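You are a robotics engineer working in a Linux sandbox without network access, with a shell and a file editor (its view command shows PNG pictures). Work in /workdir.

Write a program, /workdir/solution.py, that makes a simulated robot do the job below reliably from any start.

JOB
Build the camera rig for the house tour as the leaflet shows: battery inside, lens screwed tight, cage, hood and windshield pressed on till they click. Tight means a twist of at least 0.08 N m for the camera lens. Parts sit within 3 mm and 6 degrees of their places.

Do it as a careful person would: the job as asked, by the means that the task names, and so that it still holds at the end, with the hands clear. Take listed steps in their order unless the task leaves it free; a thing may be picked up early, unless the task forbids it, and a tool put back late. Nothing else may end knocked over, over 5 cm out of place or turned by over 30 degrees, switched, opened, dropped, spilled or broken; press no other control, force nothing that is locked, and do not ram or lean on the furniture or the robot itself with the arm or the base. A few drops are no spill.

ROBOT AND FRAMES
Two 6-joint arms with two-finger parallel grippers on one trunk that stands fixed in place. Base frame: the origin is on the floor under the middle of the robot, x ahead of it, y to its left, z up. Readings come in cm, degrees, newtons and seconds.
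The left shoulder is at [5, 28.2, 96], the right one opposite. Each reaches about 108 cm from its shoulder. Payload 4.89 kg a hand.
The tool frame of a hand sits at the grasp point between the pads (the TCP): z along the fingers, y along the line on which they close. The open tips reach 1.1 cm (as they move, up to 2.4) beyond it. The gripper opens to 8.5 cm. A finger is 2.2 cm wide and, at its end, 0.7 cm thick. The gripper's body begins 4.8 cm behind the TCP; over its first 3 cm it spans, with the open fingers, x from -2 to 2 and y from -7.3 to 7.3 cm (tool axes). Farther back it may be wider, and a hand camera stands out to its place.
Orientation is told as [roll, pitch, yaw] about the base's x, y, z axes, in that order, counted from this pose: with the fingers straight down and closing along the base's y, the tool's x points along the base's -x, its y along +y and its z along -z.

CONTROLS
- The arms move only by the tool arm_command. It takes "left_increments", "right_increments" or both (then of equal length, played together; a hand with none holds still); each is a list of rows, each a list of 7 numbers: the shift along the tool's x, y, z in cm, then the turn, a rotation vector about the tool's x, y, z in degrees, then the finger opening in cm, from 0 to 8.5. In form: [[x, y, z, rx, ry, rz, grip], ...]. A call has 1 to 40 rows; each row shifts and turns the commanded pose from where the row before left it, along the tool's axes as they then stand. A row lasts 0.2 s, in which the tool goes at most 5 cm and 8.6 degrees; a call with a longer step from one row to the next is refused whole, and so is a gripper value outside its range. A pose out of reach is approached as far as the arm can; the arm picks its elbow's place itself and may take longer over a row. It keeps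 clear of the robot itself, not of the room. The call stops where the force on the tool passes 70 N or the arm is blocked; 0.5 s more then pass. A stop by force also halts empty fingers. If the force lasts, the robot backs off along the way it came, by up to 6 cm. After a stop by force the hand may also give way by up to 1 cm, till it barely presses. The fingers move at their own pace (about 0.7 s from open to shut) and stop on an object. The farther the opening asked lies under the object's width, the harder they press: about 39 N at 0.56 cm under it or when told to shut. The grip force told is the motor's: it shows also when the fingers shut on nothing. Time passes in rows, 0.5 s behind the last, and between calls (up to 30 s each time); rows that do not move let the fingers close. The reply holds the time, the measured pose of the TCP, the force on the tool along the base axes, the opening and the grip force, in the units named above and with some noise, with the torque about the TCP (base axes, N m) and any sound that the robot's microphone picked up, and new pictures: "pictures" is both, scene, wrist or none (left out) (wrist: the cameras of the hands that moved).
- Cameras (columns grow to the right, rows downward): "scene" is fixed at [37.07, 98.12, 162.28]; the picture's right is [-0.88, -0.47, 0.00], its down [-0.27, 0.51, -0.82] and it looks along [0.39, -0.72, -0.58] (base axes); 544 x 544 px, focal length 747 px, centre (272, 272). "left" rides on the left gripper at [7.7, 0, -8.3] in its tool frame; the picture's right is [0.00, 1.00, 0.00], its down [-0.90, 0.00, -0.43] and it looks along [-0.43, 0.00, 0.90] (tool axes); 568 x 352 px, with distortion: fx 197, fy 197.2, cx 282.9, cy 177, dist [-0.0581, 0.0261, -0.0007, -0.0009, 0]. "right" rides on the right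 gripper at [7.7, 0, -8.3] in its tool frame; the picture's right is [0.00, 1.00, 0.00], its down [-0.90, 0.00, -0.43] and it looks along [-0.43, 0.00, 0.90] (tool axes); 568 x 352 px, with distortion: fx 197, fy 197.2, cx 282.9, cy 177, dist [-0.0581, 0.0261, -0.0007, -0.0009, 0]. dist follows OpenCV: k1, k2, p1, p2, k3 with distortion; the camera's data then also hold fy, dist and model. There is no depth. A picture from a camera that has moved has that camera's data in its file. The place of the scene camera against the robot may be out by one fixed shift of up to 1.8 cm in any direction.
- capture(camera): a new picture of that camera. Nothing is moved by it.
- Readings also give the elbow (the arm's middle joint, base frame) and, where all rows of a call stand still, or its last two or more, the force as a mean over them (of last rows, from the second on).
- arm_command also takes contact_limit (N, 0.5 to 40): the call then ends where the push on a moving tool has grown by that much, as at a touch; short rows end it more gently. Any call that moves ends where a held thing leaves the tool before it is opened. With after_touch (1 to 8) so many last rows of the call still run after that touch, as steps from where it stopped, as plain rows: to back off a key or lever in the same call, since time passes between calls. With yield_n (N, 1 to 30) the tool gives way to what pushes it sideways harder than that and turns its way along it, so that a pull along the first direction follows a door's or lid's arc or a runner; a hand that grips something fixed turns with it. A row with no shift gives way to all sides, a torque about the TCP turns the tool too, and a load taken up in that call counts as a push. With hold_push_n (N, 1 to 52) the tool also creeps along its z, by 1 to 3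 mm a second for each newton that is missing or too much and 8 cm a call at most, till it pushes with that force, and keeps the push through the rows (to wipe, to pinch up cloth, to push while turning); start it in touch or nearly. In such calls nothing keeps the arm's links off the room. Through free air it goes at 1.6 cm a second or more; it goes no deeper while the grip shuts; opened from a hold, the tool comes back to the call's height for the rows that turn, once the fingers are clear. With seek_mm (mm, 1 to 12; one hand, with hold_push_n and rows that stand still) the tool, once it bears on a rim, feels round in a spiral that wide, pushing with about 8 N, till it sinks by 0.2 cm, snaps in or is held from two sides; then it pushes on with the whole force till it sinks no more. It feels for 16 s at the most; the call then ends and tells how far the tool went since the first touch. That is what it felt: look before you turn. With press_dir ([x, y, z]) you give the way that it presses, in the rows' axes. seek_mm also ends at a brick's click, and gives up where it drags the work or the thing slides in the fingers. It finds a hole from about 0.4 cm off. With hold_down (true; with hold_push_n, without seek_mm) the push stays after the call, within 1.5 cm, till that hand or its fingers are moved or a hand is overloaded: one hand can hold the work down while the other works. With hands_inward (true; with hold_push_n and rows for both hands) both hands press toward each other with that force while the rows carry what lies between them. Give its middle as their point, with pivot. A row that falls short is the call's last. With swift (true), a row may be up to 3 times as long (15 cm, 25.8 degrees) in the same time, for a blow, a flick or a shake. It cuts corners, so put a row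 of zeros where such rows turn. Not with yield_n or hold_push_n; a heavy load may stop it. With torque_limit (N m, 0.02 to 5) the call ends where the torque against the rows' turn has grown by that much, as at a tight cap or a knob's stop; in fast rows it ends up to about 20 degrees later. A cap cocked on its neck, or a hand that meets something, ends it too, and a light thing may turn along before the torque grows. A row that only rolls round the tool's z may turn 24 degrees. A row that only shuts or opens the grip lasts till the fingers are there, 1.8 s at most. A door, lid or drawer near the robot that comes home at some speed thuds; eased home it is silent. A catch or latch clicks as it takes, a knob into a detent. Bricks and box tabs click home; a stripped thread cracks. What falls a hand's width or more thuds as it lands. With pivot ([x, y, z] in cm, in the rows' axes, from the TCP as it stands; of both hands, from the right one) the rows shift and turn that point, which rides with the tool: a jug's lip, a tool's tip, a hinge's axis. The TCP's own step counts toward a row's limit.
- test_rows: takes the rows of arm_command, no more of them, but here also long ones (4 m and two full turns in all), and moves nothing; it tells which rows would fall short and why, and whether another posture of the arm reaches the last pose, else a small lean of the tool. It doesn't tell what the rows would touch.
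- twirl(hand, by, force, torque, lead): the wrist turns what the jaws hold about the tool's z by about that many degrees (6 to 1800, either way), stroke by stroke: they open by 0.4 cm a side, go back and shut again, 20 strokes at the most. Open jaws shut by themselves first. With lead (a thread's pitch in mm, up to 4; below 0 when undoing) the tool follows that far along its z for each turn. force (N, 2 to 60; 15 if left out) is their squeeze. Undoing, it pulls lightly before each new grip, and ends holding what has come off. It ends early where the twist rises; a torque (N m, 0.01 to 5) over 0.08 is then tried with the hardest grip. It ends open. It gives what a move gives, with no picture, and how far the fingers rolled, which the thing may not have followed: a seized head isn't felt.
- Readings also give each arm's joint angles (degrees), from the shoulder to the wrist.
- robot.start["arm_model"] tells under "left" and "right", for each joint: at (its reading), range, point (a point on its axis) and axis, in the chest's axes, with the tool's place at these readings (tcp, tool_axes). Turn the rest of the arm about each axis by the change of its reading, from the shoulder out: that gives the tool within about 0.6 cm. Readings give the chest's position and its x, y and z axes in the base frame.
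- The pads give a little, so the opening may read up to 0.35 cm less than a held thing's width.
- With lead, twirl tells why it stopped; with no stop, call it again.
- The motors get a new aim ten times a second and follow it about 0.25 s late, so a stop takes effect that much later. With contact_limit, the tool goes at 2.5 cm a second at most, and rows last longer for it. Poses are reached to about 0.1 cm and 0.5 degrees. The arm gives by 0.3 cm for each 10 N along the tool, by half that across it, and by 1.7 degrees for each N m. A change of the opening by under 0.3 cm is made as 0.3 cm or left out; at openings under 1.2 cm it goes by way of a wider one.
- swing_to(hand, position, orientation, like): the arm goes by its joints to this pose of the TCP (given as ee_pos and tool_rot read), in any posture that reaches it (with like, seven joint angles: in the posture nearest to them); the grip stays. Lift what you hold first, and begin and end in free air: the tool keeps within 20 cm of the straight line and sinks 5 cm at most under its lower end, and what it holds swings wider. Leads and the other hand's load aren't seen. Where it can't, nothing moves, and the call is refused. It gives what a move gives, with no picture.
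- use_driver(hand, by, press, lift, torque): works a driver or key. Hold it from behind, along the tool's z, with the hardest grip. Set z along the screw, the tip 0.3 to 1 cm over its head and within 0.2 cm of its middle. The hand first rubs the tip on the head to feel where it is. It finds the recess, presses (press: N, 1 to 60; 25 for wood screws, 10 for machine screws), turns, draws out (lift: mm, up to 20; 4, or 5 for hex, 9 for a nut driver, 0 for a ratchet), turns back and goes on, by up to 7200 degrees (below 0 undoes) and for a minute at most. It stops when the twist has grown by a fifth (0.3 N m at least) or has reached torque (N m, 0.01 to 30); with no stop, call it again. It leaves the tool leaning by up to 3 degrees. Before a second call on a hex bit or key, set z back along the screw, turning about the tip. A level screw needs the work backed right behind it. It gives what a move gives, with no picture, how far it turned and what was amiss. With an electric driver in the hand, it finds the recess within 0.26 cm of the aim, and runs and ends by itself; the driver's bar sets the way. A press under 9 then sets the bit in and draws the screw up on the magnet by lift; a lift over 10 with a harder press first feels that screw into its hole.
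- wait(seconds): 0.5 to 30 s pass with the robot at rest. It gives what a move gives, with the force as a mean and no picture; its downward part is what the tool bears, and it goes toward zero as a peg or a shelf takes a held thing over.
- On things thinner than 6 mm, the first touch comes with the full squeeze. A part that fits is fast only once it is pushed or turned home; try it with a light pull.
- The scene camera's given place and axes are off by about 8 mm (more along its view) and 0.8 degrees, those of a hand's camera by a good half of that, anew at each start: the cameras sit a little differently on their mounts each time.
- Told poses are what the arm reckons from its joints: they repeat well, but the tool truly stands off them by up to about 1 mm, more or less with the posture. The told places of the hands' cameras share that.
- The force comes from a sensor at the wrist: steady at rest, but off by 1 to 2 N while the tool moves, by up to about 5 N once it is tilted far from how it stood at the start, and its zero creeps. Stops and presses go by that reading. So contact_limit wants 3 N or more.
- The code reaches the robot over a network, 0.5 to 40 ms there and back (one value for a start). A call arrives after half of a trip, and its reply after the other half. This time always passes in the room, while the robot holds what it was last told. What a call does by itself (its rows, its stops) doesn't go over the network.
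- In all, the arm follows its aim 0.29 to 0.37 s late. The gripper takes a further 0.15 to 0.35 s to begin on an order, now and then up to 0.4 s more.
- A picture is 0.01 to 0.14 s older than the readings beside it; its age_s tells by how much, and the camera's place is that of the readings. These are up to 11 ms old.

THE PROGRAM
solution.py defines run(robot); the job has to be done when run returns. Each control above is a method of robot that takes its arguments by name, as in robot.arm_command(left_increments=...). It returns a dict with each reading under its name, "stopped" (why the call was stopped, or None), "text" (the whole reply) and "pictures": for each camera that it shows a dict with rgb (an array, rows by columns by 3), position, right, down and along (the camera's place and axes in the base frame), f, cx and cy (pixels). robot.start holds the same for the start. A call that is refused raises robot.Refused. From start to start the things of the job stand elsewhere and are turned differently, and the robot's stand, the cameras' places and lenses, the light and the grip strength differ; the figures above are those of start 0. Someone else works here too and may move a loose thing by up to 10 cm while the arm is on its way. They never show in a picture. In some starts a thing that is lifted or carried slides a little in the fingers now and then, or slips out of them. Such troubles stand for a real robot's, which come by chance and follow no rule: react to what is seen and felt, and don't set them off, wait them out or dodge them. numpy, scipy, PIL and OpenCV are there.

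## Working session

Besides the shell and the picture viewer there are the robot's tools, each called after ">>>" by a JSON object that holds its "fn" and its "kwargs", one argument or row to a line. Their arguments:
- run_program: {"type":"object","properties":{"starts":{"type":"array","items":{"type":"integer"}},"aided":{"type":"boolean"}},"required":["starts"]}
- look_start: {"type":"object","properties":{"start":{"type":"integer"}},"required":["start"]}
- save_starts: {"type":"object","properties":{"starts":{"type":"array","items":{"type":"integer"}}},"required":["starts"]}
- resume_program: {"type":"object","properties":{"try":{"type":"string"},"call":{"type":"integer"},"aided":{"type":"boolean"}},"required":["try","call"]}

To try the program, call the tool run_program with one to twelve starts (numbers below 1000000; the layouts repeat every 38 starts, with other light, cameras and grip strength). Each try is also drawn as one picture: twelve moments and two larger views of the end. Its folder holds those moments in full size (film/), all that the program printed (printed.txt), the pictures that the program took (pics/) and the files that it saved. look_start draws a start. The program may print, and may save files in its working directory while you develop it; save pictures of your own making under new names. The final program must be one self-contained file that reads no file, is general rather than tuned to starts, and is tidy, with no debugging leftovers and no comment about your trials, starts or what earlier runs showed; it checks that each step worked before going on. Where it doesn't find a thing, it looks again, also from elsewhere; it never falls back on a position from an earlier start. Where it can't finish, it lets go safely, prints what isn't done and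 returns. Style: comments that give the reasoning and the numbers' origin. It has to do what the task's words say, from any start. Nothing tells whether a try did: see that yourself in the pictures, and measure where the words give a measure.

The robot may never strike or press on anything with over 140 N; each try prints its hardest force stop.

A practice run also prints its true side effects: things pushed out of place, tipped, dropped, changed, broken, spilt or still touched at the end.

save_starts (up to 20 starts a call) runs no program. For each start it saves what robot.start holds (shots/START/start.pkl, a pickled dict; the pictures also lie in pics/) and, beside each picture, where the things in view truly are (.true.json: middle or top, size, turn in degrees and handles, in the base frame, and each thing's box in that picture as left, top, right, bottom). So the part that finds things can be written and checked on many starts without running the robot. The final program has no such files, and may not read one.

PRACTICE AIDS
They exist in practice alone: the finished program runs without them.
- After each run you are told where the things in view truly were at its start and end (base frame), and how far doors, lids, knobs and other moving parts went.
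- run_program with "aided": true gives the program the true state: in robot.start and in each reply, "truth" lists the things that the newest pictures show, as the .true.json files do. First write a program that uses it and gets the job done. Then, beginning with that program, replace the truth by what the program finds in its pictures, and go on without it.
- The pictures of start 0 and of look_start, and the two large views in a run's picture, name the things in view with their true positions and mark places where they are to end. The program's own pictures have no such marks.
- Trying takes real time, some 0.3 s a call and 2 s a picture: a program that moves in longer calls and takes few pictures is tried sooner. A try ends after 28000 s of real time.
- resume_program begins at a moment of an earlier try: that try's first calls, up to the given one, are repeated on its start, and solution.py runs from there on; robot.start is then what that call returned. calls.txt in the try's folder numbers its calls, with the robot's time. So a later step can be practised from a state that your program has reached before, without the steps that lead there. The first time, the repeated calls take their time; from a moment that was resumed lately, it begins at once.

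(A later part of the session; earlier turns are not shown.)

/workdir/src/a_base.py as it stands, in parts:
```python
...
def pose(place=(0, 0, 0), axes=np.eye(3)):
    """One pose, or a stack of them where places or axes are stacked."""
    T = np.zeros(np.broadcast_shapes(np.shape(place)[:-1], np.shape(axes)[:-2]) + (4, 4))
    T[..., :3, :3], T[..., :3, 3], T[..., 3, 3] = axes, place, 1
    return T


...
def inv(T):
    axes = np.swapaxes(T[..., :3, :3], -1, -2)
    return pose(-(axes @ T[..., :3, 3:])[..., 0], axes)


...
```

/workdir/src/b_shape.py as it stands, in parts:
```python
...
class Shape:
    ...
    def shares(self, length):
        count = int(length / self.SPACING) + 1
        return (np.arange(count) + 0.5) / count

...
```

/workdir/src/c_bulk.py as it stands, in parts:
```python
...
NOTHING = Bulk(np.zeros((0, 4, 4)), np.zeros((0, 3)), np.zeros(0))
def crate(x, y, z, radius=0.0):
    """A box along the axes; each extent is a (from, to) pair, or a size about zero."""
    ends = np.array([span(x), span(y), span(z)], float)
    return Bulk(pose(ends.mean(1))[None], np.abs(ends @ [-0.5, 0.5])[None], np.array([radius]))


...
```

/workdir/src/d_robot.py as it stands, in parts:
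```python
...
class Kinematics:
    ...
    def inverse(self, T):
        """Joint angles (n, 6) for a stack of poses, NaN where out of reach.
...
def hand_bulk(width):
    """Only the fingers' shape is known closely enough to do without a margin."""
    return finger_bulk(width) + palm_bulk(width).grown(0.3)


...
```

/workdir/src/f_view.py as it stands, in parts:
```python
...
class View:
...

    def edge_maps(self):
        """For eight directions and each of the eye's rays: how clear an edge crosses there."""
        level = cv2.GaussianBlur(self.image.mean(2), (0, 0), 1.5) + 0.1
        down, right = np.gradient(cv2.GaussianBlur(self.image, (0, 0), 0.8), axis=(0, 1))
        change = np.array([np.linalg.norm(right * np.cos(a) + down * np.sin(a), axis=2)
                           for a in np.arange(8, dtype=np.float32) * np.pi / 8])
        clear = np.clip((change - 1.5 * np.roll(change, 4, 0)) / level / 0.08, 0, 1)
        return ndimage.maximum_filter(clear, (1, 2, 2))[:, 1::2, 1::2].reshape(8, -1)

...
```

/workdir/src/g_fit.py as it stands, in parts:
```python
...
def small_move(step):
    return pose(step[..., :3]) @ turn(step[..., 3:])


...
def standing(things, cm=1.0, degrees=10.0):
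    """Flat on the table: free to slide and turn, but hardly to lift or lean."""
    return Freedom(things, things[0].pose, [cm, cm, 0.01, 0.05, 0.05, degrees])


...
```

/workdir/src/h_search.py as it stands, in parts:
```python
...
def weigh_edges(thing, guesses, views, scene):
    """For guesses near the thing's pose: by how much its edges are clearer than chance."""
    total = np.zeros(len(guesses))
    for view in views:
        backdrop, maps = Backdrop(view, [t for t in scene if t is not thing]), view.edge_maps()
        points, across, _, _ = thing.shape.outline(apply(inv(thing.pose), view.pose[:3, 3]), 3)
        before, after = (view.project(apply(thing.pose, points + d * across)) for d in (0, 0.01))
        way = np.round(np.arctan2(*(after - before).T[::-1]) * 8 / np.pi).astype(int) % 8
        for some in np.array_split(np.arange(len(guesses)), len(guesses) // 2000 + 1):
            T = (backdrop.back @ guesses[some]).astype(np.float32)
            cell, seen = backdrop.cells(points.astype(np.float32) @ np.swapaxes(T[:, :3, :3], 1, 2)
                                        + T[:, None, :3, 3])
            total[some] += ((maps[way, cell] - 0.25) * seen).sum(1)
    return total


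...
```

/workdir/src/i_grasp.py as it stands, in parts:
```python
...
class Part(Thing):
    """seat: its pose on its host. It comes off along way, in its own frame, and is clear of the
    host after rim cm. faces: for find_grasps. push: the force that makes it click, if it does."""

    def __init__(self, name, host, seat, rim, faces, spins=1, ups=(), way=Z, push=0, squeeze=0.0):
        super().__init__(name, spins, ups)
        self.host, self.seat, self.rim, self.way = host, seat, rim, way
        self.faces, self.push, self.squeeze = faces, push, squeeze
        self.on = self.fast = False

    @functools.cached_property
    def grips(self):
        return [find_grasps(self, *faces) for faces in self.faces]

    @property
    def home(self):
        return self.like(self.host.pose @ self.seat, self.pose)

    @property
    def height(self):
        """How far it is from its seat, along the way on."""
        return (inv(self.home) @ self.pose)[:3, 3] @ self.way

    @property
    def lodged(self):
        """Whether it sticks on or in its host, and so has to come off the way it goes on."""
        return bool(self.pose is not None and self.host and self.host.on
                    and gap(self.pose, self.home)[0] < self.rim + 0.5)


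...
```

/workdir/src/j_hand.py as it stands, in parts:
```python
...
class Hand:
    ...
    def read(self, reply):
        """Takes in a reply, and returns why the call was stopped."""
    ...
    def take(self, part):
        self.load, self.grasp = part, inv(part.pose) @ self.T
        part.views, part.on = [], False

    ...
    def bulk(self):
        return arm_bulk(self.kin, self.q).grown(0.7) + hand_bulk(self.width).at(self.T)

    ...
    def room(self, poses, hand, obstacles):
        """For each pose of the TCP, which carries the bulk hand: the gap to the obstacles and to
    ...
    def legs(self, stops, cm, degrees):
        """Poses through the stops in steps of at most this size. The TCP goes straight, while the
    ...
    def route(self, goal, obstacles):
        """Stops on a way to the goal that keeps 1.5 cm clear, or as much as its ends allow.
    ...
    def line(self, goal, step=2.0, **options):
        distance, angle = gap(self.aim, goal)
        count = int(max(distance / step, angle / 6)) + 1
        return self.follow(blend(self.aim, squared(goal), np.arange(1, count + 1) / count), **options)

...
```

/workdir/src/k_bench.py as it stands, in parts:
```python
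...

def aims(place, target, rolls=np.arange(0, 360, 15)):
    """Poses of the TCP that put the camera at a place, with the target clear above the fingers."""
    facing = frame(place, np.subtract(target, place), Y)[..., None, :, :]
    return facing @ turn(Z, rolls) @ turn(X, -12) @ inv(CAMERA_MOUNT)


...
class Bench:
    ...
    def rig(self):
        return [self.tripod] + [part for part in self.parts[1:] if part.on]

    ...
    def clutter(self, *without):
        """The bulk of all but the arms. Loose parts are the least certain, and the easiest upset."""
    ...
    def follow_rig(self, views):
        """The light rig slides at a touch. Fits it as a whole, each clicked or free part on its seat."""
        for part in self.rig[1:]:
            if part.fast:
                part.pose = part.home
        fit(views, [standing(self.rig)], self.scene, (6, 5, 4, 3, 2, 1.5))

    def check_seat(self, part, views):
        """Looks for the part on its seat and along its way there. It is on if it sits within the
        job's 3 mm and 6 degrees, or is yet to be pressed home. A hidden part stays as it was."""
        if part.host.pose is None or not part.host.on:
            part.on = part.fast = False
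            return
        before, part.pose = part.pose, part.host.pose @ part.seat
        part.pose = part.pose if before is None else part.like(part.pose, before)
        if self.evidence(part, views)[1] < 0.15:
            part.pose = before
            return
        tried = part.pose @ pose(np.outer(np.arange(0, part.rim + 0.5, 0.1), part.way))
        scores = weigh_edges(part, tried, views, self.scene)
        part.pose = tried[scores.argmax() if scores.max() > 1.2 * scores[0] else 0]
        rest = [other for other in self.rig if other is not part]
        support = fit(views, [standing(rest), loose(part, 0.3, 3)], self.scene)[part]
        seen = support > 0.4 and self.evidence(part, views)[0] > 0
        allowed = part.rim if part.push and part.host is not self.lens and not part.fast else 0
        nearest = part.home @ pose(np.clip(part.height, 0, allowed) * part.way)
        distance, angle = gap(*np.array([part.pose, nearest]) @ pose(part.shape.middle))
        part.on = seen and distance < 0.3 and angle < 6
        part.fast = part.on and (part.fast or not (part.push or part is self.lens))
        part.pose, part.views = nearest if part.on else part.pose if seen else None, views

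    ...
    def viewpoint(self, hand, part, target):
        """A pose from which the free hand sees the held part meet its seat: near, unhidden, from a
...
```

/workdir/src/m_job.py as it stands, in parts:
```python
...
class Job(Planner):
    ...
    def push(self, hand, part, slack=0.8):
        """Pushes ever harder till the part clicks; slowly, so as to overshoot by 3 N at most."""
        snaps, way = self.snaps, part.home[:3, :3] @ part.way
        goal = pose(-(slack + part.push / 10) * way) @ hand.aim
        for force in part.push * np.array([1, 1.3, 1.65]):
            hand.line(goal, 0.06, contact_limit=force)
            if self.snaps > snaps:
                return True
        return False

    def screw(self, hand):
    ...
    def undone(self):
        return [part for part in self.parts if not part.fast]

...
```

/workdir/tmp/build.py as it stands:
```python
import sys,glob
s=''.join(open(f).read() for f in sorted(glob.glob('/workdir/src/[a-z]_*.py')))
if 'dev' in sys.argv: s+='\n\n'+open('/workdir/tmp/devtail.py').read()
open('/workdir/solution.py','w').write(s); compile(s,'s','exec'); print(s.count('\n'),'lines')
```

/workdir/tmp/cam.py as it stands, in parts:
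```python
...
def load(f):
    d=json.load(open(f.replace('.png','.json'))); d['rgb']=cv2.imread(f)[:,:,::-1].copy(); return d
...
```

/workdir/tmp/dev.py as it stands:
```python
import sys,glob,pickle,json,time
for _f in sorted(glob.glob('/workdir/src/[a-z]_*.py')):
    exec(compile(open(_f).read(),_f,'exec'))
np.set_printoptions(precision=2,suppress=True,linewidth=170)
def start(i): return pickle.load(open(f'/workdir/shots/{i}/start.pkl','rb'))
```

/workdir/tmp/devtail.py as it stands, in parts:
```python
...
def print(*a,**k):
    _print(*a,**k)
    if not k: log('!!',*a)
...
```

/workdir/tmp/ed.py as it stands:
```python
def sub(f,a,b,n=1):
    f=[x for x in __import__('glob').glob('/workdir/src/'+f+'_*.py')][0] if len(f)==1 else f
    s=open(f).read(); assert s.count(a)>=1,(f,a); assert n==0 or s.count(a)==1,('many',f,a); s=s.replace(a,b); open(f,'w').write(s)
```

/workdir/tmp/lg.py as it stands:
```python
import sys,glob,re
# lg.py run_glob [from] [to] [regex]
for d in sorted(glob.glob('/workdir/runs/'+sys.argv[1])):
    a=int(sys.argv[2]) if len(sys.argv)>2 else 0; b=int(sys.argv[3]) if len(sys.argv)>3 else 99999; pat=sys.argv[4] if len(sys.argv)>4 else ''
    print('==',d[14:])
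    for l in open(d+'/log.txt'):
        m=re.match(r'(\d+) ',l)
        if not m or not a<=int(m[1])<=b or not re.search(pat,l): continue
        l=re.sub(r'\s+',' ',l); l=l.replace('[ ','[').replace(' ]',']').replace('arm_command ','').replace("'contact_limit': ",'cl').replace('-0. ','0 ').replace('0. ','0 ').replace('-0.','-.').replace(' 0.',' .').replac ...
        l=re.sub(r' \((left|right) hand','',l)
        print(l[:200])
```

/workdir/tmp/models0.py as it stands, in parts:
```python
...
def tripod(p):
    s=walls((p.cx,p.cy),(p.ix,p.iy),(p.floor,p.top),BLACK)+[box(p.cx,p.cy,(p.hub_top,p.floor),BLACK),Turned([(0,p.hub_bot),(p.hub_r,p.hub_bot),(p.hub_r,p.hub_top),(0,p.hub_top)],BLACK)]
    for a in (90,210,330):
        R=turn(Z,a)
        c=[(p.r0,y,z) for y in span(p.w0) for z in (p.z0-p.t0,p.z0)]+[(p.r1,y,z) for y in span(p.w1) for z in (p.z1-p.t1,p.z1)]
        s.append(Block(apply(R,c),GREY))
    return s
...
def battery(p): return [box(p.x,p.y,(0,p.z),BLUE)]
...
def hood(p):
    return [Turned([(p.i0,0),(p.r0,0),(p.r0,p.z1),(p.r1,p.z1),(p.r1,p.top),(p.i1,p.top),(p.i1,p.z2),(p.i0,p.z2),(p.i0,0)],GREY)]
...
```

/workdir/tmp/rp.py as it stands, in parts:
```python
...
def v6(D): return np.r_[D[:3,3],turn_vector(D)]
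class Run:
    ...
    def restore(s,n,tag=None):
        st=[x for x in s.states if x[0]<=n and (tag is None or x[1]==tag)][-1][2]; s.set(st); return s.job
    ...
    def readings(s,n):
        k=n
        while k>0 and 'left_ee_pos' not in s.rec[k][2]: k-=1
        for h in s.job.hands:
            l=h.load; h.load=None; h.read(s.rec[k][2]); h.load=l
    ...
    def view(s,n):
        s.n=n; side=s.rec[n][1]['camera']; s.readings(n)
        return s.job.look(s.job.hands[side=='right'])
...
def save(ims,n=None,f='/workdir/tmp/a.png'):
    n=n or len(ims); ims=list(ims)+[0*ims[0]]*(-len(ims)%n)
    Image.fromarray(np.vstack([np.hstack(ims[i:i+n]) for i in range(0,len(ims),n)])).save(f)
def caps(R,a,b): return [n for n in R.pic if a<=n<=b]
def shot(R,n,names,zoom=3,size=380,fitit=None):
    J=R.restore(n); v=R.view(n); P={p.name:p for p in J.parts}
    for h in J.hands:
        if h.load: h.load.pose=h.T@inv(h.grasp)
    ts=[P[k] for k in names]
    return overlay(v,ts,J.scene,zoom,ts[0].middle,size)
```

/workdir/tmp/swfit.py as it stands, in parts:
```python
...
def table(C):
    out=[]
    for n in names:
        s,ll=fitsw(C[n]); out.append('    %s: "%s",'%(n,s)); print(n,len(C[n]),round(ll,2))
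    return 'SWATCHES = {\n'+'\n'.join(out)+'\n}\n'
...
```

View /workdir/runs/031_start10/film.png

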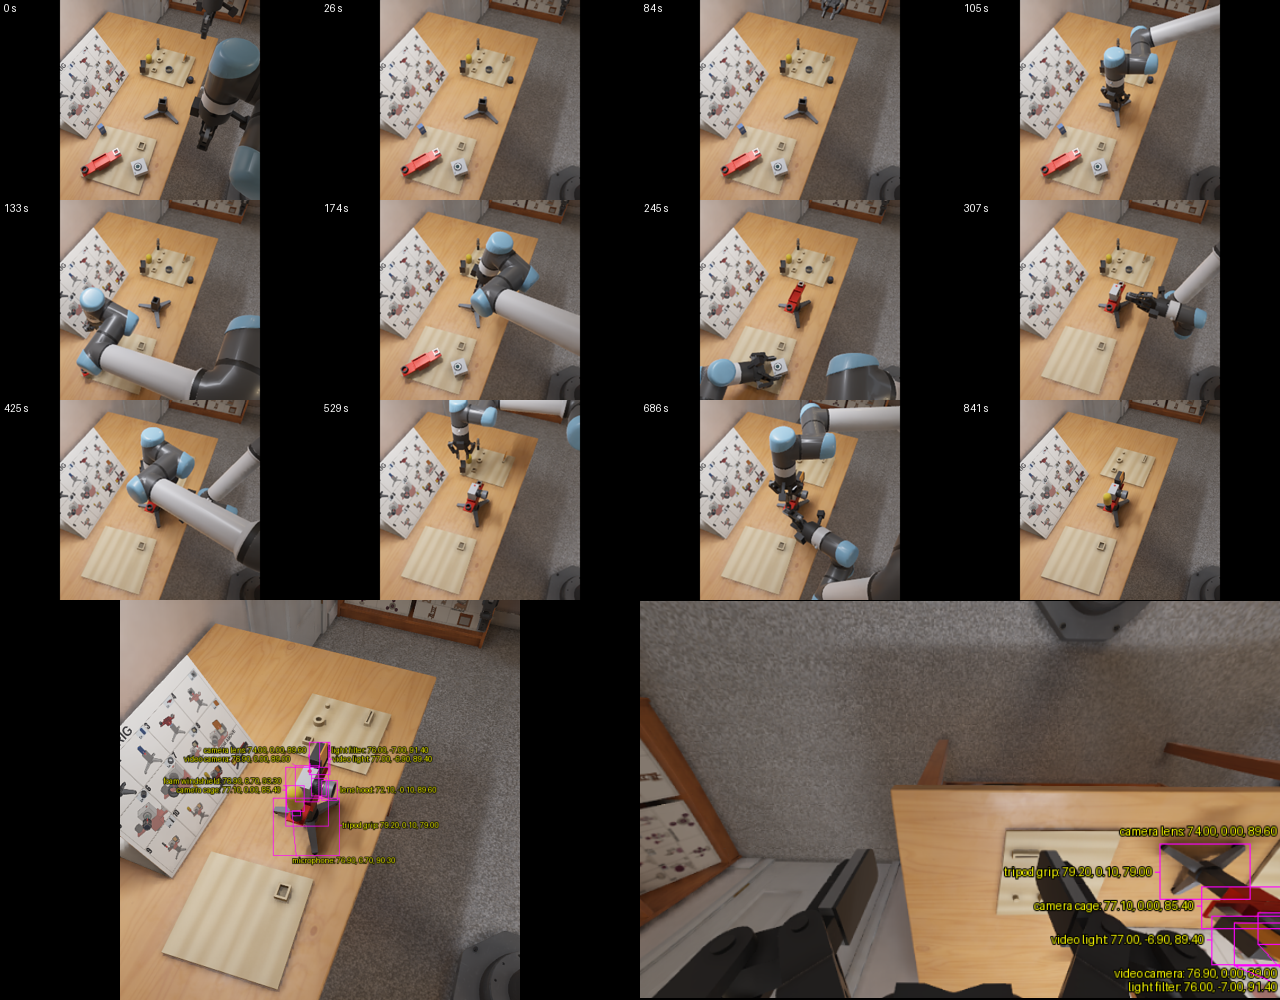

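```bash
cd /workdir && cat > tmp/t40.py <<'E'
exec(open('/workdir/tmp/rp.py').read())
R=Run('031_start20')
for n in range(233,245):
    name,k,c=R.rec[n]
    if name=='capture': print(n,'cap',k); continue
    print(n,name,'L',c['left_ee_pos'],c['left_tool_rot'],c['left_contact_force'],c['left_width'],'R',c['right_ee_pos'],c['right_contact_force'])
for n in (232,244,289):
    J=R.restore(n); print(n,v6(J.tripod.pose))
ims=[shot(R,n,['hood','camera','cage'],3,420) for n in caps(R,231,244)]
save(ims,2)
E
python tmp/t40.py
```

```text
233 cap {'camera': 'right'}
234 arm_command L [76.43, 1.16, 90.59] [0.1, 0.3, 1.1] [0.5, 0.6, 0.1] 5.59 R [68.17, 1.04, 89.61] [2.0, -1.8, -1.2]
235 arm_command L [76.54, 1.17, 90.59] [0.1, 0.2, 1.1] [1.3, 0.1, 0.2] 5.59 R [69.19, 1.02, 89.54] [1.3, -1.8, -2.1]
236 arm_command L [76.75, 1.23, 90.59] [0.1, 0.3, 1.1] [1.0, 0.0, 0.1] 5.59 R [69.39, 1.1, 89.63] [0.9, -1.5, -2.3]
237 arm_command L [77.09, 1.33, 90.64] [0.1, -0.1, 1.1] [0.9, -0.3, -0.1] 5.59 R [69.8, 1.13, 89.58] [0.5, -2.0, -2.2]
238 arm_command L [77.61, 1.44, 90.75] [-0.1, -1.0, 1.4] [17.5, -1.4, -0.7] 5.59 R [70.5, 1.26, 89.64] [-20.1, -1.3, 0.0]
239 arm_command L [77.2, 1.37, 90.76] [0.1, -0.6, 1.3] [3.2, 0.2, -0.6] 5.59 R [71.35, 1.09, 89.62] [2.1, -1.6, -2.3]
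240 arm_command L [77.2, 1.36, 90.76] [0.1, -0.5, 1.2] [3.4, 0.1, -0.7] 5.59 R [64.41, 0.88, 89.31] [2.7, -0.9, -2.0]
241 arm_command L [77.13, 1.3, 90.64] [-0.2, -0.1, 1.2] [0.6, 0.1, -0.2] 7.05 R [64.41, 0.88, 89.29] [2.5, -1.1, -1.9]
242 arm_command L [77.1, 1.31, 97.73] [-0.2, -0.1, 1.2] [0.4, 0.1, -0.8] 7.05 R [64.41, 0.88, 89.3] [2.3, -1.2, -2.0]
243 cap {'camera': 'left'}
244 cap {'camera': 'right'}
232 [ 76.37   1.11  73.99  -0.05   0.22 -88.9 ]
244 [ 76.35   1.14  73.99  -0.     0.19 -88.86]
289 [ 77.63   1.22  74.01  -0.24   0.11 -88.82]
```

```bash
cd /workdir && cat tmp/ed.py && cat > tmp/e1.py <<'E'
exec(open('/workdir/tmp/ed.py').read())
sub('f','''    def edge_maps(self):''','''    @functools.cached_property
    def edge_maps(self):''')
sub('h','view.edge_maps()','view.edge_maps')
sub('k','''

def aims(place''','''# The ways in which the rig may skid on the table.
SKIDS = np.array([(x, y, 0, 0, 0, a) for x in np.linspace(-2.4, 2.4, 33)
                  for y in np.linspace(-2.4, 2.4, 33) for a in range(-9, 10, 3)])


def aims(place''')
sub('k','''        """The light rig slides at a touch. Fits it as a whole, each clicked or free part on its seat."""
        for part in self.rig[1:]:
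            if part.fast:
                part.pose = part.home
        fit(views, [standing(self.rig)], self.scene, (6, 5, 4, 3, 2, 1.5))
''','''        """The light rig skids at a touch. Fits it as a whole, with each finished part on its seat;
        if its edges are not found nearby, it is searched for."""
        for part in self.rig[1:]:
            if part.fast:
                part.pose = part.home
        before = {part: part.pose for part in self.rig}

        def fitted(move, sigmas):
            for part, T in before.items():
                part.pose = move @ T
            support = fit(views, [standing(self.rig)], self.scene, sigmas)
            return np.mean(list(support.values())), self.tripod.pose @ inv(before[self.tripod])

        support, move = fitted(np.eye(4), (6, 5, 4, 3, 2, 1.5))
        if support < 0.6:
            moves = before[self.tripod] @ small_move(SKIDS) @ inv(before[self.tripod])
            for part, T in before.items():
                part.pose = T
            scores = sum(weigh_edges(part, moves @ T, views, self.scene) for part, T in before.items())
            if fitted(moves[scores.argmax()], (3, 2.5, 2, 1.5))[0] < support:
                fitted(move, (1.5,))
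''')
sub('k','''        """Looks for the part on its seat and along its way there. It is on if it sits within the
        job's 3 mm and 6 degrees, or is yet to be pressed home. A hidden part stays as it was."""
        if part.host.pose is None or not part.host.on:
            part.on = part.fast = False
            return
''','''        """Looks for the part on its seat and along its way there. It is on if it sits within the
        job's 3 mm and 6 degrees, or is yet to be pressed home. A hidden part stays as it was,
        and so does one that has clicked or is screwed on."""
        if part.host.pose is None or not part.host.on:
            part.on = False
            return
        if part.fast and part.fastens:
            part.on, part.pose = True, part.home
            return
''')
sub('k','''        allowed = part.rim if part.push and part.host is not self.lens and not part.fast else 0
''','''        allowed = part.rim if part.fastens else 0
''')
sub('k','''        part.on = seen and distance < 0.3 and angle < 6
        part.fast = part.on and (part.fast or not (part.push or part is self.lens))
''','''        part.on = seen and distance < 0.3 and angle < 6 and part is not self.hood
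        part.fast = part.on and not part.fastens
''')
sub('i','''        self.on = self.fast = False

''','''        self.fastens = bool(push) or name == "lens"
        self.on = self.fast = False

''')
sub('i','push=13','push=19')
sub('j','part.views, part.on = [], False','part.views, part.on, part.fast = [], False, False')
sub('m','if not part.fast]','if not (part.on and part.fast)]')
sub('m','''            hand.line(goal, 0.06, contact_limit=force)
            if self.snaps > snaps:
                return True
        return False
''','''            if not hand.line(goal, 0.06, contact_limit=float(force)):
                hand.line(hand.T)       # eases off, as the arm does by itself after a stop
            if self.snaps > snaps:
                return True
        return False
''')
E
python tmp/e1.py && cat > tmp/t40.py <<'E'
exec(open('/workdir/tmp/rp.py').read())
import time
R=Run('031_start20')
J=R.restore(233); J.hands[1].load=None; J.hood.on=J.hood.fast=True
vs=[R.view(243),R.view(244)]
_f=fit
def fit(*a,**k):
    r=_f(*a,**k); print({t.name:round(float(x),2) for t,x in r.items()}); return r
t=time.time(); J.follow_rig(vs); print(v6(J.tripod.pose),time.time()-t)
E
python tmp/t40.py
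```

```text
def sub(f,a,b,n=1):
    f=[x for x in __import__('glob').glob('/workdir/src/'+f+'_*.py')][0] if len(f)==1 else f
    s=open(f).read(); assert s.count(a)>=1,(f,a); assert n==0 or s.count(a)==1,('many',f,a); s=s.replace(a,b); open(f,'w').write(s)
{'tripod': 0.42, 'battery': 0.0, 'cage': 0.54, 'camera': 0.37, 'lens': 0.41, 'hood': 0.32}
{'tripod': 0.74, 'battery': 0.0, 'cage': 0.63, 'camera': 0.52, 'lens': 0.35, 'hood': 0.57}
[ 77.72   1.29  73.98  -0.14   0.25 -88.91] 1.3706285953521729
```

```bash
cd /workdir && cat > tmp/e1.py <<'E'
exec(open('/workdir/tmp/ed.py').read())
sub('k','''            support = fit(views, [standing(self.rig)], self.scene, sigmas)
            return np.mean(list(support.values())), self.tripod.pose @ inv(before[self.tripod])
''','''            shares = np.array(list(fit(views, [standing(self.rig)], self.scene, sigmas).values()))
            return (shares.sum() / max((shares > 0).sum(), 1),      # a hidden part has no say
                    self.tripod.pose @ inv(before[self.tripod]))
''')
E
python tmp/e1.py && python tmp/build.py dev
```

```text
2317 lines
```

>>> {"fn": "run_program", "kwargs": {
  "starts": [0,4,7,18,1,5]
}}

```text
start 0: the program ran to its end; ended at 1000 s after 427 calls; force stops 0; side effects: none; picture: runs/032_start0/film.png
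truly, at the start (base frame, cm): tripod grip middle [86.8, 2.1, 79.0], turned 171.0 degrees; battery pack middle [85.2, 19.5, 77.9], turned -178.0 degrees; video camera middle [73.5, 27.3, 76.6], turned -30.0 degrees; video light middle [86.6, -27.7, 78.0], turned -104.0 degrees; light filter middle [76.2, -37.8, 77.4], turned -100.0 degrees; microphone middle [91.3, -41.8, 78.8], turned -21.0 degrees; camera cage middle [93.0, 33.6, 77.4], turned 111.0 degrees; camera lens middle [68.9, -34.7, 75.7], turned 88.0 degrees; lens hood middle [98.2, -32.3, 75.5], turned 140.0 degrees; foam windshield middle [75.5, -24.9, 77.6], turned -68.0 degrees; parts board middle [84.6, -31.7, 75.2], turned -100.0 degrees
truly, at the end (base frame, cm): tripod grip middle [83.6, -0.1, 79.0], turned -90.0 degrees; video camera middle [81.3, -0.1, 89.0], turned -90.0 degrees; video light middle [81.3, -7.0, 89.4], turned -91.0 degrees; light filter middle [80.4, -7.0, 91.4], turned 89.0 degrees; microphone middle [91.3, -41.8, 78.8], turned -21.0 degrees; camera cage middle [81.5, -0.1, 85.4], turned -90.0 degrees; camera lens middle [78.5, -0.2, 89.6], turned -90.0 degrees; lens hood middle [76.6, -0.2, 89.6], turned -90.0 degrees; foam windshield middle [75.5, -24.9, 77.6], turned -68.0 degrees
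Looking again, since the right arm finds no free way.
Looking again, since the right arm finds no free way.
Looking again, since the right arm finds no free way.
Looking again, since the battery has slipped out of the left hand.
Giving up, since the filter does not sit as it should.
Not done: filter, microphone, windshield
calls 427 1015s cpu 173s

start 4: the program ran to its end; ended at 1008 s after 417 calls; force stops 0; side effects: none; picture: runs/032_start4/film.png
truly, at the start (base frame, cm): tripod grip middle [82.2, 4.0, 79.0], turned -37.0 degrees; battery pack middle [76.0, 14.3, 75.2], turned -100.0 degrees; video camera middle [70.5, 38.0, 76.4], turned 15.0 degrees; video light middle [89.8, -17.9, 78.0], turned 29.0 degrees; light filter middle [82.2, -37.4, 77.4], turned -82.0 degrees; microphone middle [96.0, -26.1, 78.8], turned -172.0 degrees; camera cage middle [84.8, 28.9, 77.4], turned 27.0 degrees; camera lens middle [101.2, -21.3, 75.9], turned 0.0 degrees; lens hood middle [75.3, -21.1, 75.8], turned -80.0 degrees; foam windshield middle [97.5, -12.6, 76.9], turned 93.0 degrees; parts board middle [84.3, 30.6, 75.0], turned -95.0 degrees; parts board middle [88.2, -29.0, 75.2], turned -82.0 degrees
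truly, at the end (base frame, cm): tripod grip middle [83.8, 0.3, 79.0], turned -90.0 degrees; video camera middle [81.5, 0.3, 89.0], turned -90.0 degrees; video light middle [81.5, -6.6, 89.4], turned -90.0 degrees; light filter middle [80.5, -6.5, 91.4], turned -90.0 degrees; microphone middle [81.7, 7.0, 90.3], turned 40.0 degrees; camera cage middle [81.7, 0.3, 85.4], turned -90.0 degrees; camera lens middle [78.6, 0.3, 89.6], turned 90.0 degrees; lens hood middle [76.7, 0.3, 89.6], turned -90.0 degrees; foam windshield middle [81.7, 7.0, 93.3], turned 111.0 degrees
Looking again, since the microphone is no longer where it was.
Done.
calls 417 1041s cpu 172s

start 7: the program ran to its end; ended at 1298 s after 524 calls; force stops 0; side effects: none; picture: runs/032_start7/film.png
truly, at the start (base frame, cm): tripod grip middle [79.0, 2.7, 79.0], turned 130.0 degrees; battery pack middle [91.5, 28.6, 77.9], turned -148.0 degrees; video camera middle [79.5, 19.2, 76.6], turned -74.0 degrees; video light middle [93.5, -27.4, 78.0], turned 104.0 degrees; light filter middle [75.5, -34.1, 77.4], turned -90.0 degrees; microphone middle [66.6, -20.8, 78.0], turned -6.0 degrees; camera cage middle [78.2, 47.4, 76.0], turned -156.0 degrees; camera lens middle [87.0, -31.4, 76.3], turned 163.0 degrees; lens hood middle [81.8, -39.1, 75.7], turned 102.0 degrees; foam windshield middle [67.0, -13.2, 76.9], turned -168.0 degrees; parts board middle [79.0, 31.2, 75.0], turned -85.0 degrees; parts board middle [82.6, -26.6, 75.2], turned -90.0 degrees
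truly, at the end (base frame, cm): tripod grip middle [78.7, 5.1, 79.0], turned -90.0 degrees; video camera middle [76.4, 5.2, 89.0], turned -90.0 degrees; video light middle [76.4, -1.8, 89.4], turned -90.0 degrees; light filter middle [75.4, -1.9, 91.4], turned -90.0 degrees; microphone middle [76.6, 11.8, 90.3], turned -175.0 degrees; camera cage middle [76.6, 5.1, 85.4], turned -90.0 degrees; camera lens middle [73.5, 5.1, 89.6], turned -90.0 degrees; lens hood middle [71.6, 5.1, 89.6], turned -90.0 degrees; foam windshield middle [76.6, 11.8, 93.3], turned 70.0 degrees
Looking again, since the windshield has slipped out of the left hand.
Looking again, since the microphone does not sit as it should.
Looking again, since the microphone is not found.
Looking again, since the microphone does not sit as it should.
Giving up, since the microphone is not found.
Not done: microphone, windshield
calls 524 1276s cpu 220s

start 18: the program ran to its end; ended at 957 s after 387 calls; force stops 0; side effects: none; picture: runs/032_start18/film.png
truly, at the start (base frame, cm): tripod grip middle [67.7, 4.1, 79.0], turned 140.0 degrees; battery pack middle [92.9, 19.8, 77.9], turned 31.0 degrees; video camera middle [67.5, 26.2, 76.2], turned 8.0 degrees; video light middle [70.5, -4.9, 76.7], turned 13.0 degrees; light filter middle [71.9, -32.4, 77.4], turned -89.0 degrees; microphone middle [94.9, -28.9, 78.0], turned -76.0 degrees; camera cage middle [95.7, 34.6, 77.4], turned 55.0 degrees; camera lens middle [66.5, -37.6, 75.9], turned -38.0 degrees; lens hood middle [88.9, -31.3, 75.8], turned 10.0 degrees; foam windshield middle [95.7, -18.8, 76.9], turned -82.0 degrees; parts board middle [78.8, -24.7, 75.2], turned -89.0 degrees; parts board middle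 [83.3, 30.6, 75.0], turned -90.0 degrees
truly, at the end (base frame, cm): tripod grip middle [77.4, 8.4, 79.0], turned -69.0 degrees; video camera middle [75.2, 7.6, 89.0], turned -69.0 degrees; video light middle [70.5, -4.9, 76.7], turned 13.0 degrees; light filter middle [71.9, -32.4, 77.4], turned -89.0 degrees; microphone middle [94.9, -28.9, 78.0], turned -76.0 degrees; camera cage middle [75.5, 7.6, 85.4], turned -69.0 degrees; camera lens middle [72.5, 6.6, 89.6], turned -77.0 degrees; lens hood middle [70.8, 5.9, 89.6], turned -69.0 degrees; foam windshield middle [95.7, -18.8, 76.9], turned -82.0 degrees
Looking again, since the battery and the tripod are not seen as they should be.
Looking again, since no grasp brings the light to its place.
Looking again, since no grasp brings the light to its place.
Looking again, since no grasp brings the light to its place.
Giving up, since no grasp brings the light to its place.
Not done: light, filter, microphone, windshield
calls 387 973s cpu 206s

start 1: the program ran to its end; ended at 382 s after 178 calls; force stops 0; side effects: none; picture: runs/032_start1/film.png
truly, at the start (base frame, cm): tripod grip middle [84.2, -0.8, 79.0], turned -24.0 degrees; battery pack middle [75.6, 18.8, 77.9], turned 176.0 degrees; video camera middle [72.5, 38.8, 76.3], turned 13.0 degrees; video light middle [101.2, -29.3, 77.2], turned -160.0 degrees; light filter middle [77.2, -39.8, 77.4], turned -78.0 degrees; microphone middle [101.8, -36.5, 75.1], turned 100.0 degrees; camera cage middle [84.7, 21.3, 77.4], turned 85.0 degrees; camera lens middle [80.2, -26.3, 76.3], turned -14.0 degrees; lens hood middle [89.8, -40.8, 75.8], turned -167.0 degrees; foam windshield middle [90.8, -19.8, 77.6], turned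 -165.0 degrees; parts board middle [87.1, 28.8, 75.0], turned -92.0 degrees
truly, at the end (base frame, cm): tripod grip middle [83.3, 0.1, 79.0], turned -90.0 degrees; battery pack middle [72.5, 44.7, 77.1], turned 120.0 degrees; video camera middle [72.1, 38.8, 76.3], turned 11.0 degrees; video light middle [101.2, -29.3, 77.2], turned -160.0 degrees; light filter middle [77.2, -39.8, 77.4], turned -78.0 degrees; microphone middle [101.8, -36.5, 75.1], turned 100.0 degrees; camera cage middle [84.7, 21.3, 77.4], turned 85.0 degrees; camera lens middle [80.2, -26.3, 76.3], turned -14.0 degrees; lens hood middle [89.8, -40.8, 75.8], turned -167.0 degrees; foam windshield middle [90.8, -19.8, 77.6], turned -165.0 degrees
Looking again, since the right arm finds no free way.
Looking again, since the right arm finds no free way.
Looking again, since the right arm finds no free way.
Looking again, since the right arm finds no free way.
Giving up, since the right arm finds no free way.
Not done: battery, cage, camera, lens, hood, light, filter, microphone, windshield
calls 178 493s cpu 95s

start 5: the program ran to its end; ended at 1118 s after 461 calls; force stops 0; side effects: none; picture: runs/032_start5/film.png
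truly, at the start (base frame, cm): tripod grip middle [78.5, -5.3, 79.0], turned -6.0 degrees; battery pack middle [76.0, 19.0, 77.9], turned 15.0 degrees; video camera middle [65.3, 11.0, 76.3], turned 56.0 degrees; video light middle [96.4, -44.0, 77.2], turned 105.0 degrees; light filter middle [73.9, -43.0, 77.4], turned -90.0 degrees; microphone middle [75.5, -34.9, 78.8], turned -66.0 degrees; camera cage middle [92.7, 21.3, 77.4], turned 113.0 degrees; camera lens middle [95.0, -29.6, 75.9], turned -38.0 degrees; lens hood middle [66.4, -31.1, 75.0], turned -57.0 degrees; foam windshield middle [88.4, -18.8, 75.7], turned 10.0 degrees; parts board middle [81.0, -35.5, 75.2], turned -90.0 degrees; parts board middle [81.0, 21.5, 75.0], turned -90.0 degrees
truly, at the end (base frame, cm): tripod grip middle [78.9, -0.7, 79.0], turned -91.0 degrees; video camera middle [76.6, -0.6, 89.0], turned -91.0 degrees; video light middle [76.5, -7.6, 89.4], turned -91.0 degrees; light filter middle [70.8, -35.5, 74.9], turned 33.0 degrees; microphone middle [80.1, -34.4, 75.9], turned -86.0 degrees; camera cage middle [76.8, -0.7, 85.4], turned -91.0 degrees; camera lens middle [73.7, -0.6, 89.6], turned 89.0 degrees; lens hood middle [71.8, -0.6, 89.6], turned -91.0 degrees; foam windshield middle [88.4, -18.8, 75.7], turned 10.0 degrees; parts board middle [81.0, -35.5, 75.2], turned -90.0 degrees
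Looking again, since the battery has slipped out of the left hand.
Looking again, since the filter has slipped out of the right hand.
Looking again, since no grasp brings the filter to its place.
Looking again, since no grasp brings the filter to its place.
Giving up, since no grasp brings the filter to its place.
Not done: filter, microphone, windshield
calls 461 1149s cpu 224s
```

```bash
cd /workdir && python tmp/lg.py '032_start0' 0 9999 '!!|plan|SEATED|left the tool|find' | cut -c1-150; python tmp/lg.py '032_start1' 0 9999 '!!|plan|SEATED|>|load|closed'
```

```text
== 032_start0
32 find leaflet .85 [114.87 -3.58 87.3] [0 0 1.] 
32 find left board .76 [85.79 29.69 75.] [0 0 1.] 
32 find right board .77 [84.72 -31.75 75.2] [0 0 1.] 
32 find tripod .83 [86.98 2.16 79.2] [0 0 1.] 
32 find cage .80 [93.06 33.56 77.41] [0 0 1.] 
32 find camera .86 [73.59 27.32 76.72] [0 .01 1.] 
32 find light .69 [86.66 -27.74 77.95] [0 0 1.] 
32 find windshield .77 [75.47 -24.94 77.31] [0 .01 1.] 
32 find battery .92 [85.2 19.45 77.94] [0 0 1.] 
32 find filter .73 [76.21 -37.89 77.44] [0 -.07 1.] 
32 find microphone .80 [91.26 -41.84 78.79] [0 0 1.] 
32 find lens .73 [68.89 -34.68 75.7] [.28 .96 -.] 
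32 find hood .71 [98.13 -32.34 75.45] [-.29 .13 .95] 
32 plan tripod left w3.0 lean 0 final 156s 
43 plan tripod left held final 185s 
50 plan battery left w1.8 lean 0 final 196s 
58 plan battery left held final 205s 
60 !! Looking again, since the right arm finds no free way. 
84 plan battery left held final 259s 
89 !! Looking again, since the right arm finds no free way. 
114 plan battery left held final 323s 
119 !! Looking again, since the right arm finds no free way. 
141 plan battery left held final 386s 
143 > l {} [.5, .3, .2] [heard: thud, row 13): the held thing left the tool; the commanded pose is now the measured one] 
144 !! Looking again, since the battery has slipped out of the left hand. 
189 UNSEATED battery [-.08 .1 4.69 3.02 2.55 -1.07] .22 g-2.3 
189 find battery .92 [78.66 14.23 77.12] [0 0 1.] 
189 plan battery left w1.8 lean 0 final 477s 
200 plan battery left held final 499s 
214 SEATED battery [-.03 -.09 .04 -.48 .29 .51] .89 g1.0 
214 plan cage left w4.0 lean 0 final 536s 
223 plan cage left held final 555s 
245 SEATED cage 
245 plan camera left w5.6 lean 59 final 603s 
258 plan camera left held final 619s 
274 SEATED camera [-.02 .02 .02 .04 -.03 -.12] .84 g0.7 
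274 plan lens right w3.3 lean 31 (rest, array([71. , 20.5, 74.]), array([., ., 1.])) 662s 
285 plan lens right held (rest, array([71. , 20.5, 74.]), array([., ., 1.])) 695s 
294 plan lens left w3.3 lean 0 final 715s 
307 plan lens left held final 729s 
334 SEATED lens 
334 plan hood right w4.1 lean 14 final 856s 
345 plan hood right held final 874s 
368 SEATED hood 
368 plan light right w2.2 lean 0 final 917s 
380 plan light right held final 931s 
396 SEATED light [-.02 .08 -.08 .54 .01 -.38] .79 g0.9 
396 plan filter right w0.3 lean 3 final 964s 
407 plan filter right held final 976s 
423 UNSEATED filter [-.05 -.64 -.11 -7.02 .51 -1.33] .73 g-.1 
423 !! Giving up, since the filter does not sit as it should. 
427 !! Not done: filter, microphone, windshield 
427 !! calls 427 1015s cpu 173s 
== 032_start1
30 plan tripod right w3.0 lean 0 final 155s 
38 closed tripod 3.0 
39 plan tripod right held final 179s 
41 load [-.07 0 .02 0 -.03 .] .88 
43 > r {cl3.5} [.1, -.7, -2.8] [row 9] 
46 plan battery left w1.8 lean 0 final 194s 
54 closed battery 1.79 
55 plan battery left held final 208s 
58 !! Looking again, since the right arm finds no free way. 
79 plan battery left held final 258s 
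82 !! Looking again, since the right arm finds no free way. 
101 plan battery left held final 320s 
108 !! Looking again, since the right arm finds no free way. 
134 plan battery left held final 388s 
139 !! Looking again, since the right arm finds no free way. 
165 plan battery left held final 459s 
170 !! Giving up, since the right arm finds no free way. 
172 load [.07 0 .03 0 -.44 .] .93 
174 > l {cl3.5} [-.1, .1, .4] [row 7] 
178 !! Not done: battery, cage, camera, lens, hood, light, filter, microphone, windshield 
178 !! calls 178 493s cpu 95s 
```

```bash
cd /workdir && cat > tmp/t41.py <<'E'
exec(open('/workdir/tmp/rp.py').read())
for run,n,m in (('032_start1',55,58),('032_start0',58,60)):
    R=Run(run); J=R.restore(n); R.readings(m); L,H=J.hands
    for h in J.hands: h.aim=h.T
    print('L',v6(L.T),L.q,'R',v6(H.T),H.q, 'tripod',v6(J.tripod.pose))
    L.load.pose=L.T@inv(L.grasp)
    goal=J.viewpoint(H,J.battery,J.tripod.pose@J.battery.seat)
    obs=J.clutter(H.load)+L.bulk()
    print('goal',v6(goal),H.kin.inverse(goal),H.room(np.array([H.T,goal]),hand_bulk(8.5),obs),H.room(np.array([H.T,goal]),hand_bulk(8.5),L.bulk()),H.room(np.array([H.T,goal]),hand_bulk(8.5),NOTHING+crate(1,1,1)))
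    poses=H.legs(np.array([H.T,goal]),2,6)
    print(H.room(poses,hand_bulk(8.5),obs)); print(H.room(poses,hand_bulk(8.5),L.bulk())); print(H.kin.inverse(poses)[::4])
E
python tmp/t41.py
```

```text
L [  81.15   -0.03   94.46  126.83 -127.72    0.22] [ 20.3  57.4  33.   90.5  89.9 109.9] R [ 51.96 -52.03 103.92  -0.31 179.6   -0.47] [-28.8  -3.9 109.2 105.8  90.1 -29. ] tripod [ 81.2   0.   74.    0.    0.  -90. ]
goal [  83.79   -6.32   82.89  -67.66 -107.87  -49.12] [[ 1.46 64.95 47.59 89.33 33.08 52.97]] [2. 2.] [2. 2.] [2. 2.]
[2. 2. 2. 2. 2. 2. 2. 2. 2. 2. 2. 2. 2. 2. 2. 2. 2. 2. 2. 2. 2. 2. 2. 2. 2. 2. 2. 2. 2. 2. 2.]
[2. 2. 2. 2. 2. 2. 2. 2. 2. 2. 2. 2. 2. 2. 2. 2. 2. 2. 2. 2. 2. 2. 2. 2. 2. 2. 2. 2. 2. 2. 2.]
[[-27.49  -2.51 108.79 105.99  88.16 -25.96]
 [-22.49   3.9  106.37 107.02  80.49 -14.06]
 [-17.89  11.42 102.67 108.03  72.77  -2.5 ]
 [-13.65  19.82  97.42 108.4   65.04   8.74]
 [ -9.72  28.97  90.34 107.56  57.36  19.69]
 [ -6.05  38.78  81.06 105.02  49.75  30.36]
 [ -2.59  49.42  69.01 100.19  42.26  40.7 ]
 [  0.67  61.5   52.74  92.11  34.89  50.59]]
L [  81.13   -0.08   94.44 -127.35  126.91   -0.33] [ 20.3  57.3  33.3  90.9  90.1 110.5] R [  52.05  -52.07  103.95    0.   -179.9     0.16] [-28.8  -3.5 108.7 105.1  90.1 -28.8] tripod [ 81.16   0.    74.     0.     0.   -90.  ]
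goal [  83.75   -6.32   82.89  -67.66 -107.87  -49.12] [[ 1.48 64.83 47.83 89.49 33.08 52.99]] [2. 2.] [2. 2.] [2. 2.]
[2. 2. 2. 2. 2. 2. 2. 2. 2. 2. 2. 2. 2. 2. 2. 2. 2. 2. 2. 2. 2. 2. 2. 2. 2. 2. 2. 2. 2. 2. 2.]
[2. 2. 2. 2. 2. 2. 2. 2. 2. 2. 2. 2. 2. 2. 2. 2. 2. 2. 2. 2. 2. 2. 2. 2. 2. 2. 2. 2. 2. 2. 2.]
[[-27.45  -2.15 108.29 105.34  88.23 -25.74]
 [-22.47   4.18 105.93 106.43  80.54 -13.87]
 [-17.88  11.62 102.32 107.51  72.81  -2.36]
 [-13.64  19.96  97.16 107.97  65.07   8.85]
 [ -9.71  29.04  90.16 107.24  57.39  19.78]
 [ -6.04  38.81  80.99 104.82  49.78  30.42]
 [ -2.58  49.39  69.05 100.14  42.27  40.74]
 [  0.69  61.41  52.93  92.23  34.9   50.62]]
```

```bash
cd /workdir && cat > tmp/t41.py <<'E'
exec(open('/workdir/tmp/rp.py').read())
for run,n,m in (('032_start1',55,58),):
    R=Run(run); J=R.restore(n); R.readings(m); L,H=J.hands
    for i in range(54,62): print(i,R.rec[i][0],{k:(len(v) if 'incr' in k else v) for k,v in R.rec[i][1].items()},R.rec[i][2].get('right_width'))
    for h in J.hands: h.aim=h.T
    L.load.pose=L.T@inv(L.grasp)
    goal=J.viewpoint(H,J.battery,J.tripod.pose@J.battery.seat)
    obs=J.clutter(H.load)+L.bulk()
    print(H.route(goal,obs).shape)
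E
python tmp/t41.py
```

```text
54 arm_command {'left_increments': 1} 4.45
55 arm_command {'left_increments': 5, 'contact_limit': 15} 4.45
56 arm_command {'left_increments': 21} 4.45
57 arm_command {'right_increments': 1} 8.5
58 arm_command {'left_increments': 1, 'contact_limit': 12} 8.5
59 arm_command {'left_increments': 16} 8.5
60 arm_command {'right_increments': 8} 8.5
61 capture {'camera': 'right'} None
(2, 4, 4)
```

```bash
cd /workdir && cat > tmp/t41.py <<'E'
exec(open('/workdir/tmp/rp.py').read())
for run,n,m in (('032_start1',55,58),):
    R=Run(run); J=R.restore(n); R.readings(m); L,H=J.hands
    for h in J.hands: h.aim=h.T
    L.load.pose=L.T@inv(L.grasp)
    goal=J.viewpoint(H,J.battery,J.battery.home)
    obs=J.clutter(H.load)+L.bulk()
    print('goal',v6(goal),H.kin.inverse(goal),H.room(np.array([H.T,goal]),hand_bulk(8.5),obs))
    poses=H.legs(np.array([H.T,goal]),2,6)
    print(H.room(poses,hand_bulk(8.5),obs)); print(H.room(poses,hand_bulk(8.5),L.bulk())); print(H.kin.inverse(poses)[::4]); print(poses[::4,:3,3])
    print(H.route(goal,obs).shape)
E
python tmp/t41.py 2>&1 | tail -32
```

```text
goal [ 76.46   4.89  82.77 119.9  -40.97  57.95] [[ 38.97  73.61  32.89  88.48 151.46 -92.54]] [2. 2.]
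[ 2.    2.    2.    2.    2.    2.    2.    2.    2.    2.    2.    2.    2.    2.    2.    2.    2.    1.79  0.27 -0.64 -0.74 -0.03  0.36  0.26  0.28  0.44 -0.56 -1.28
 -1.01  0.33  1.    2.    2.    2.  ]
[ 2.    2.    2.    2.    2.    2.    2.    2.    2.    2.    2.    2.    2.    2.    2.    2.    2.    1.79  0.27 -0.64 -0.74 -0.03  0.36  0.26  0.28  0.44 -0.56 -1.28
 -1.01  0.51  1.15  2.    2.    2.  ]
[[-25.46  -2.48 108.72 106.12  91.92 -29.63]
 [-12.72   4.38 105.33 106.45  99.09 -32.74]
 [ -1.38  12.59  99.87 105.28 105.9  -37.06]
 [  8.44  21.62  92.53 102.82 112.59 -42.68]
 [ 16.83  31.12  83.59  99.45 119.43 -49.55]
 [ 23.95  40.92  73.26  95.63 126.65 -57.64]
 [ 29.94  51.04  61.63  91.92 134.39 -67.04]
 [ 34.92  61.68  48.53  89.11 142.7  -78.2 ]
 [ 38.97  73.61  32.89  88.48 151.46 -92.54]]
[[ 52.7  -50.31 103.28]
 [ 55.67 -43.41 100.72]
 [ 58.64 -36.51  98.15]
 [ 61.61 -29.61  95.59]
 [ 64.58 -22.71  93.03]
 [ 67.55 -15.81  90.46]
 [ 70.52  -8.91  87.9 ]
 [ 73.49  -2.01  85.34]
 [ 76.46   4.89  82.77]]
Traceback (most recent call last):
  File "/workdir/tmp/t41.py", line 11, in <module>
    print(H.route(goal,obs).shape)
          ~~~~~~~^^^^^^^^^^
  File "/workdir/src/j_hand.py", line 107, in route
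    raise Trouble(f"the {self.side} arm finds no free way")
Trouble: the right arm finds no free way
```

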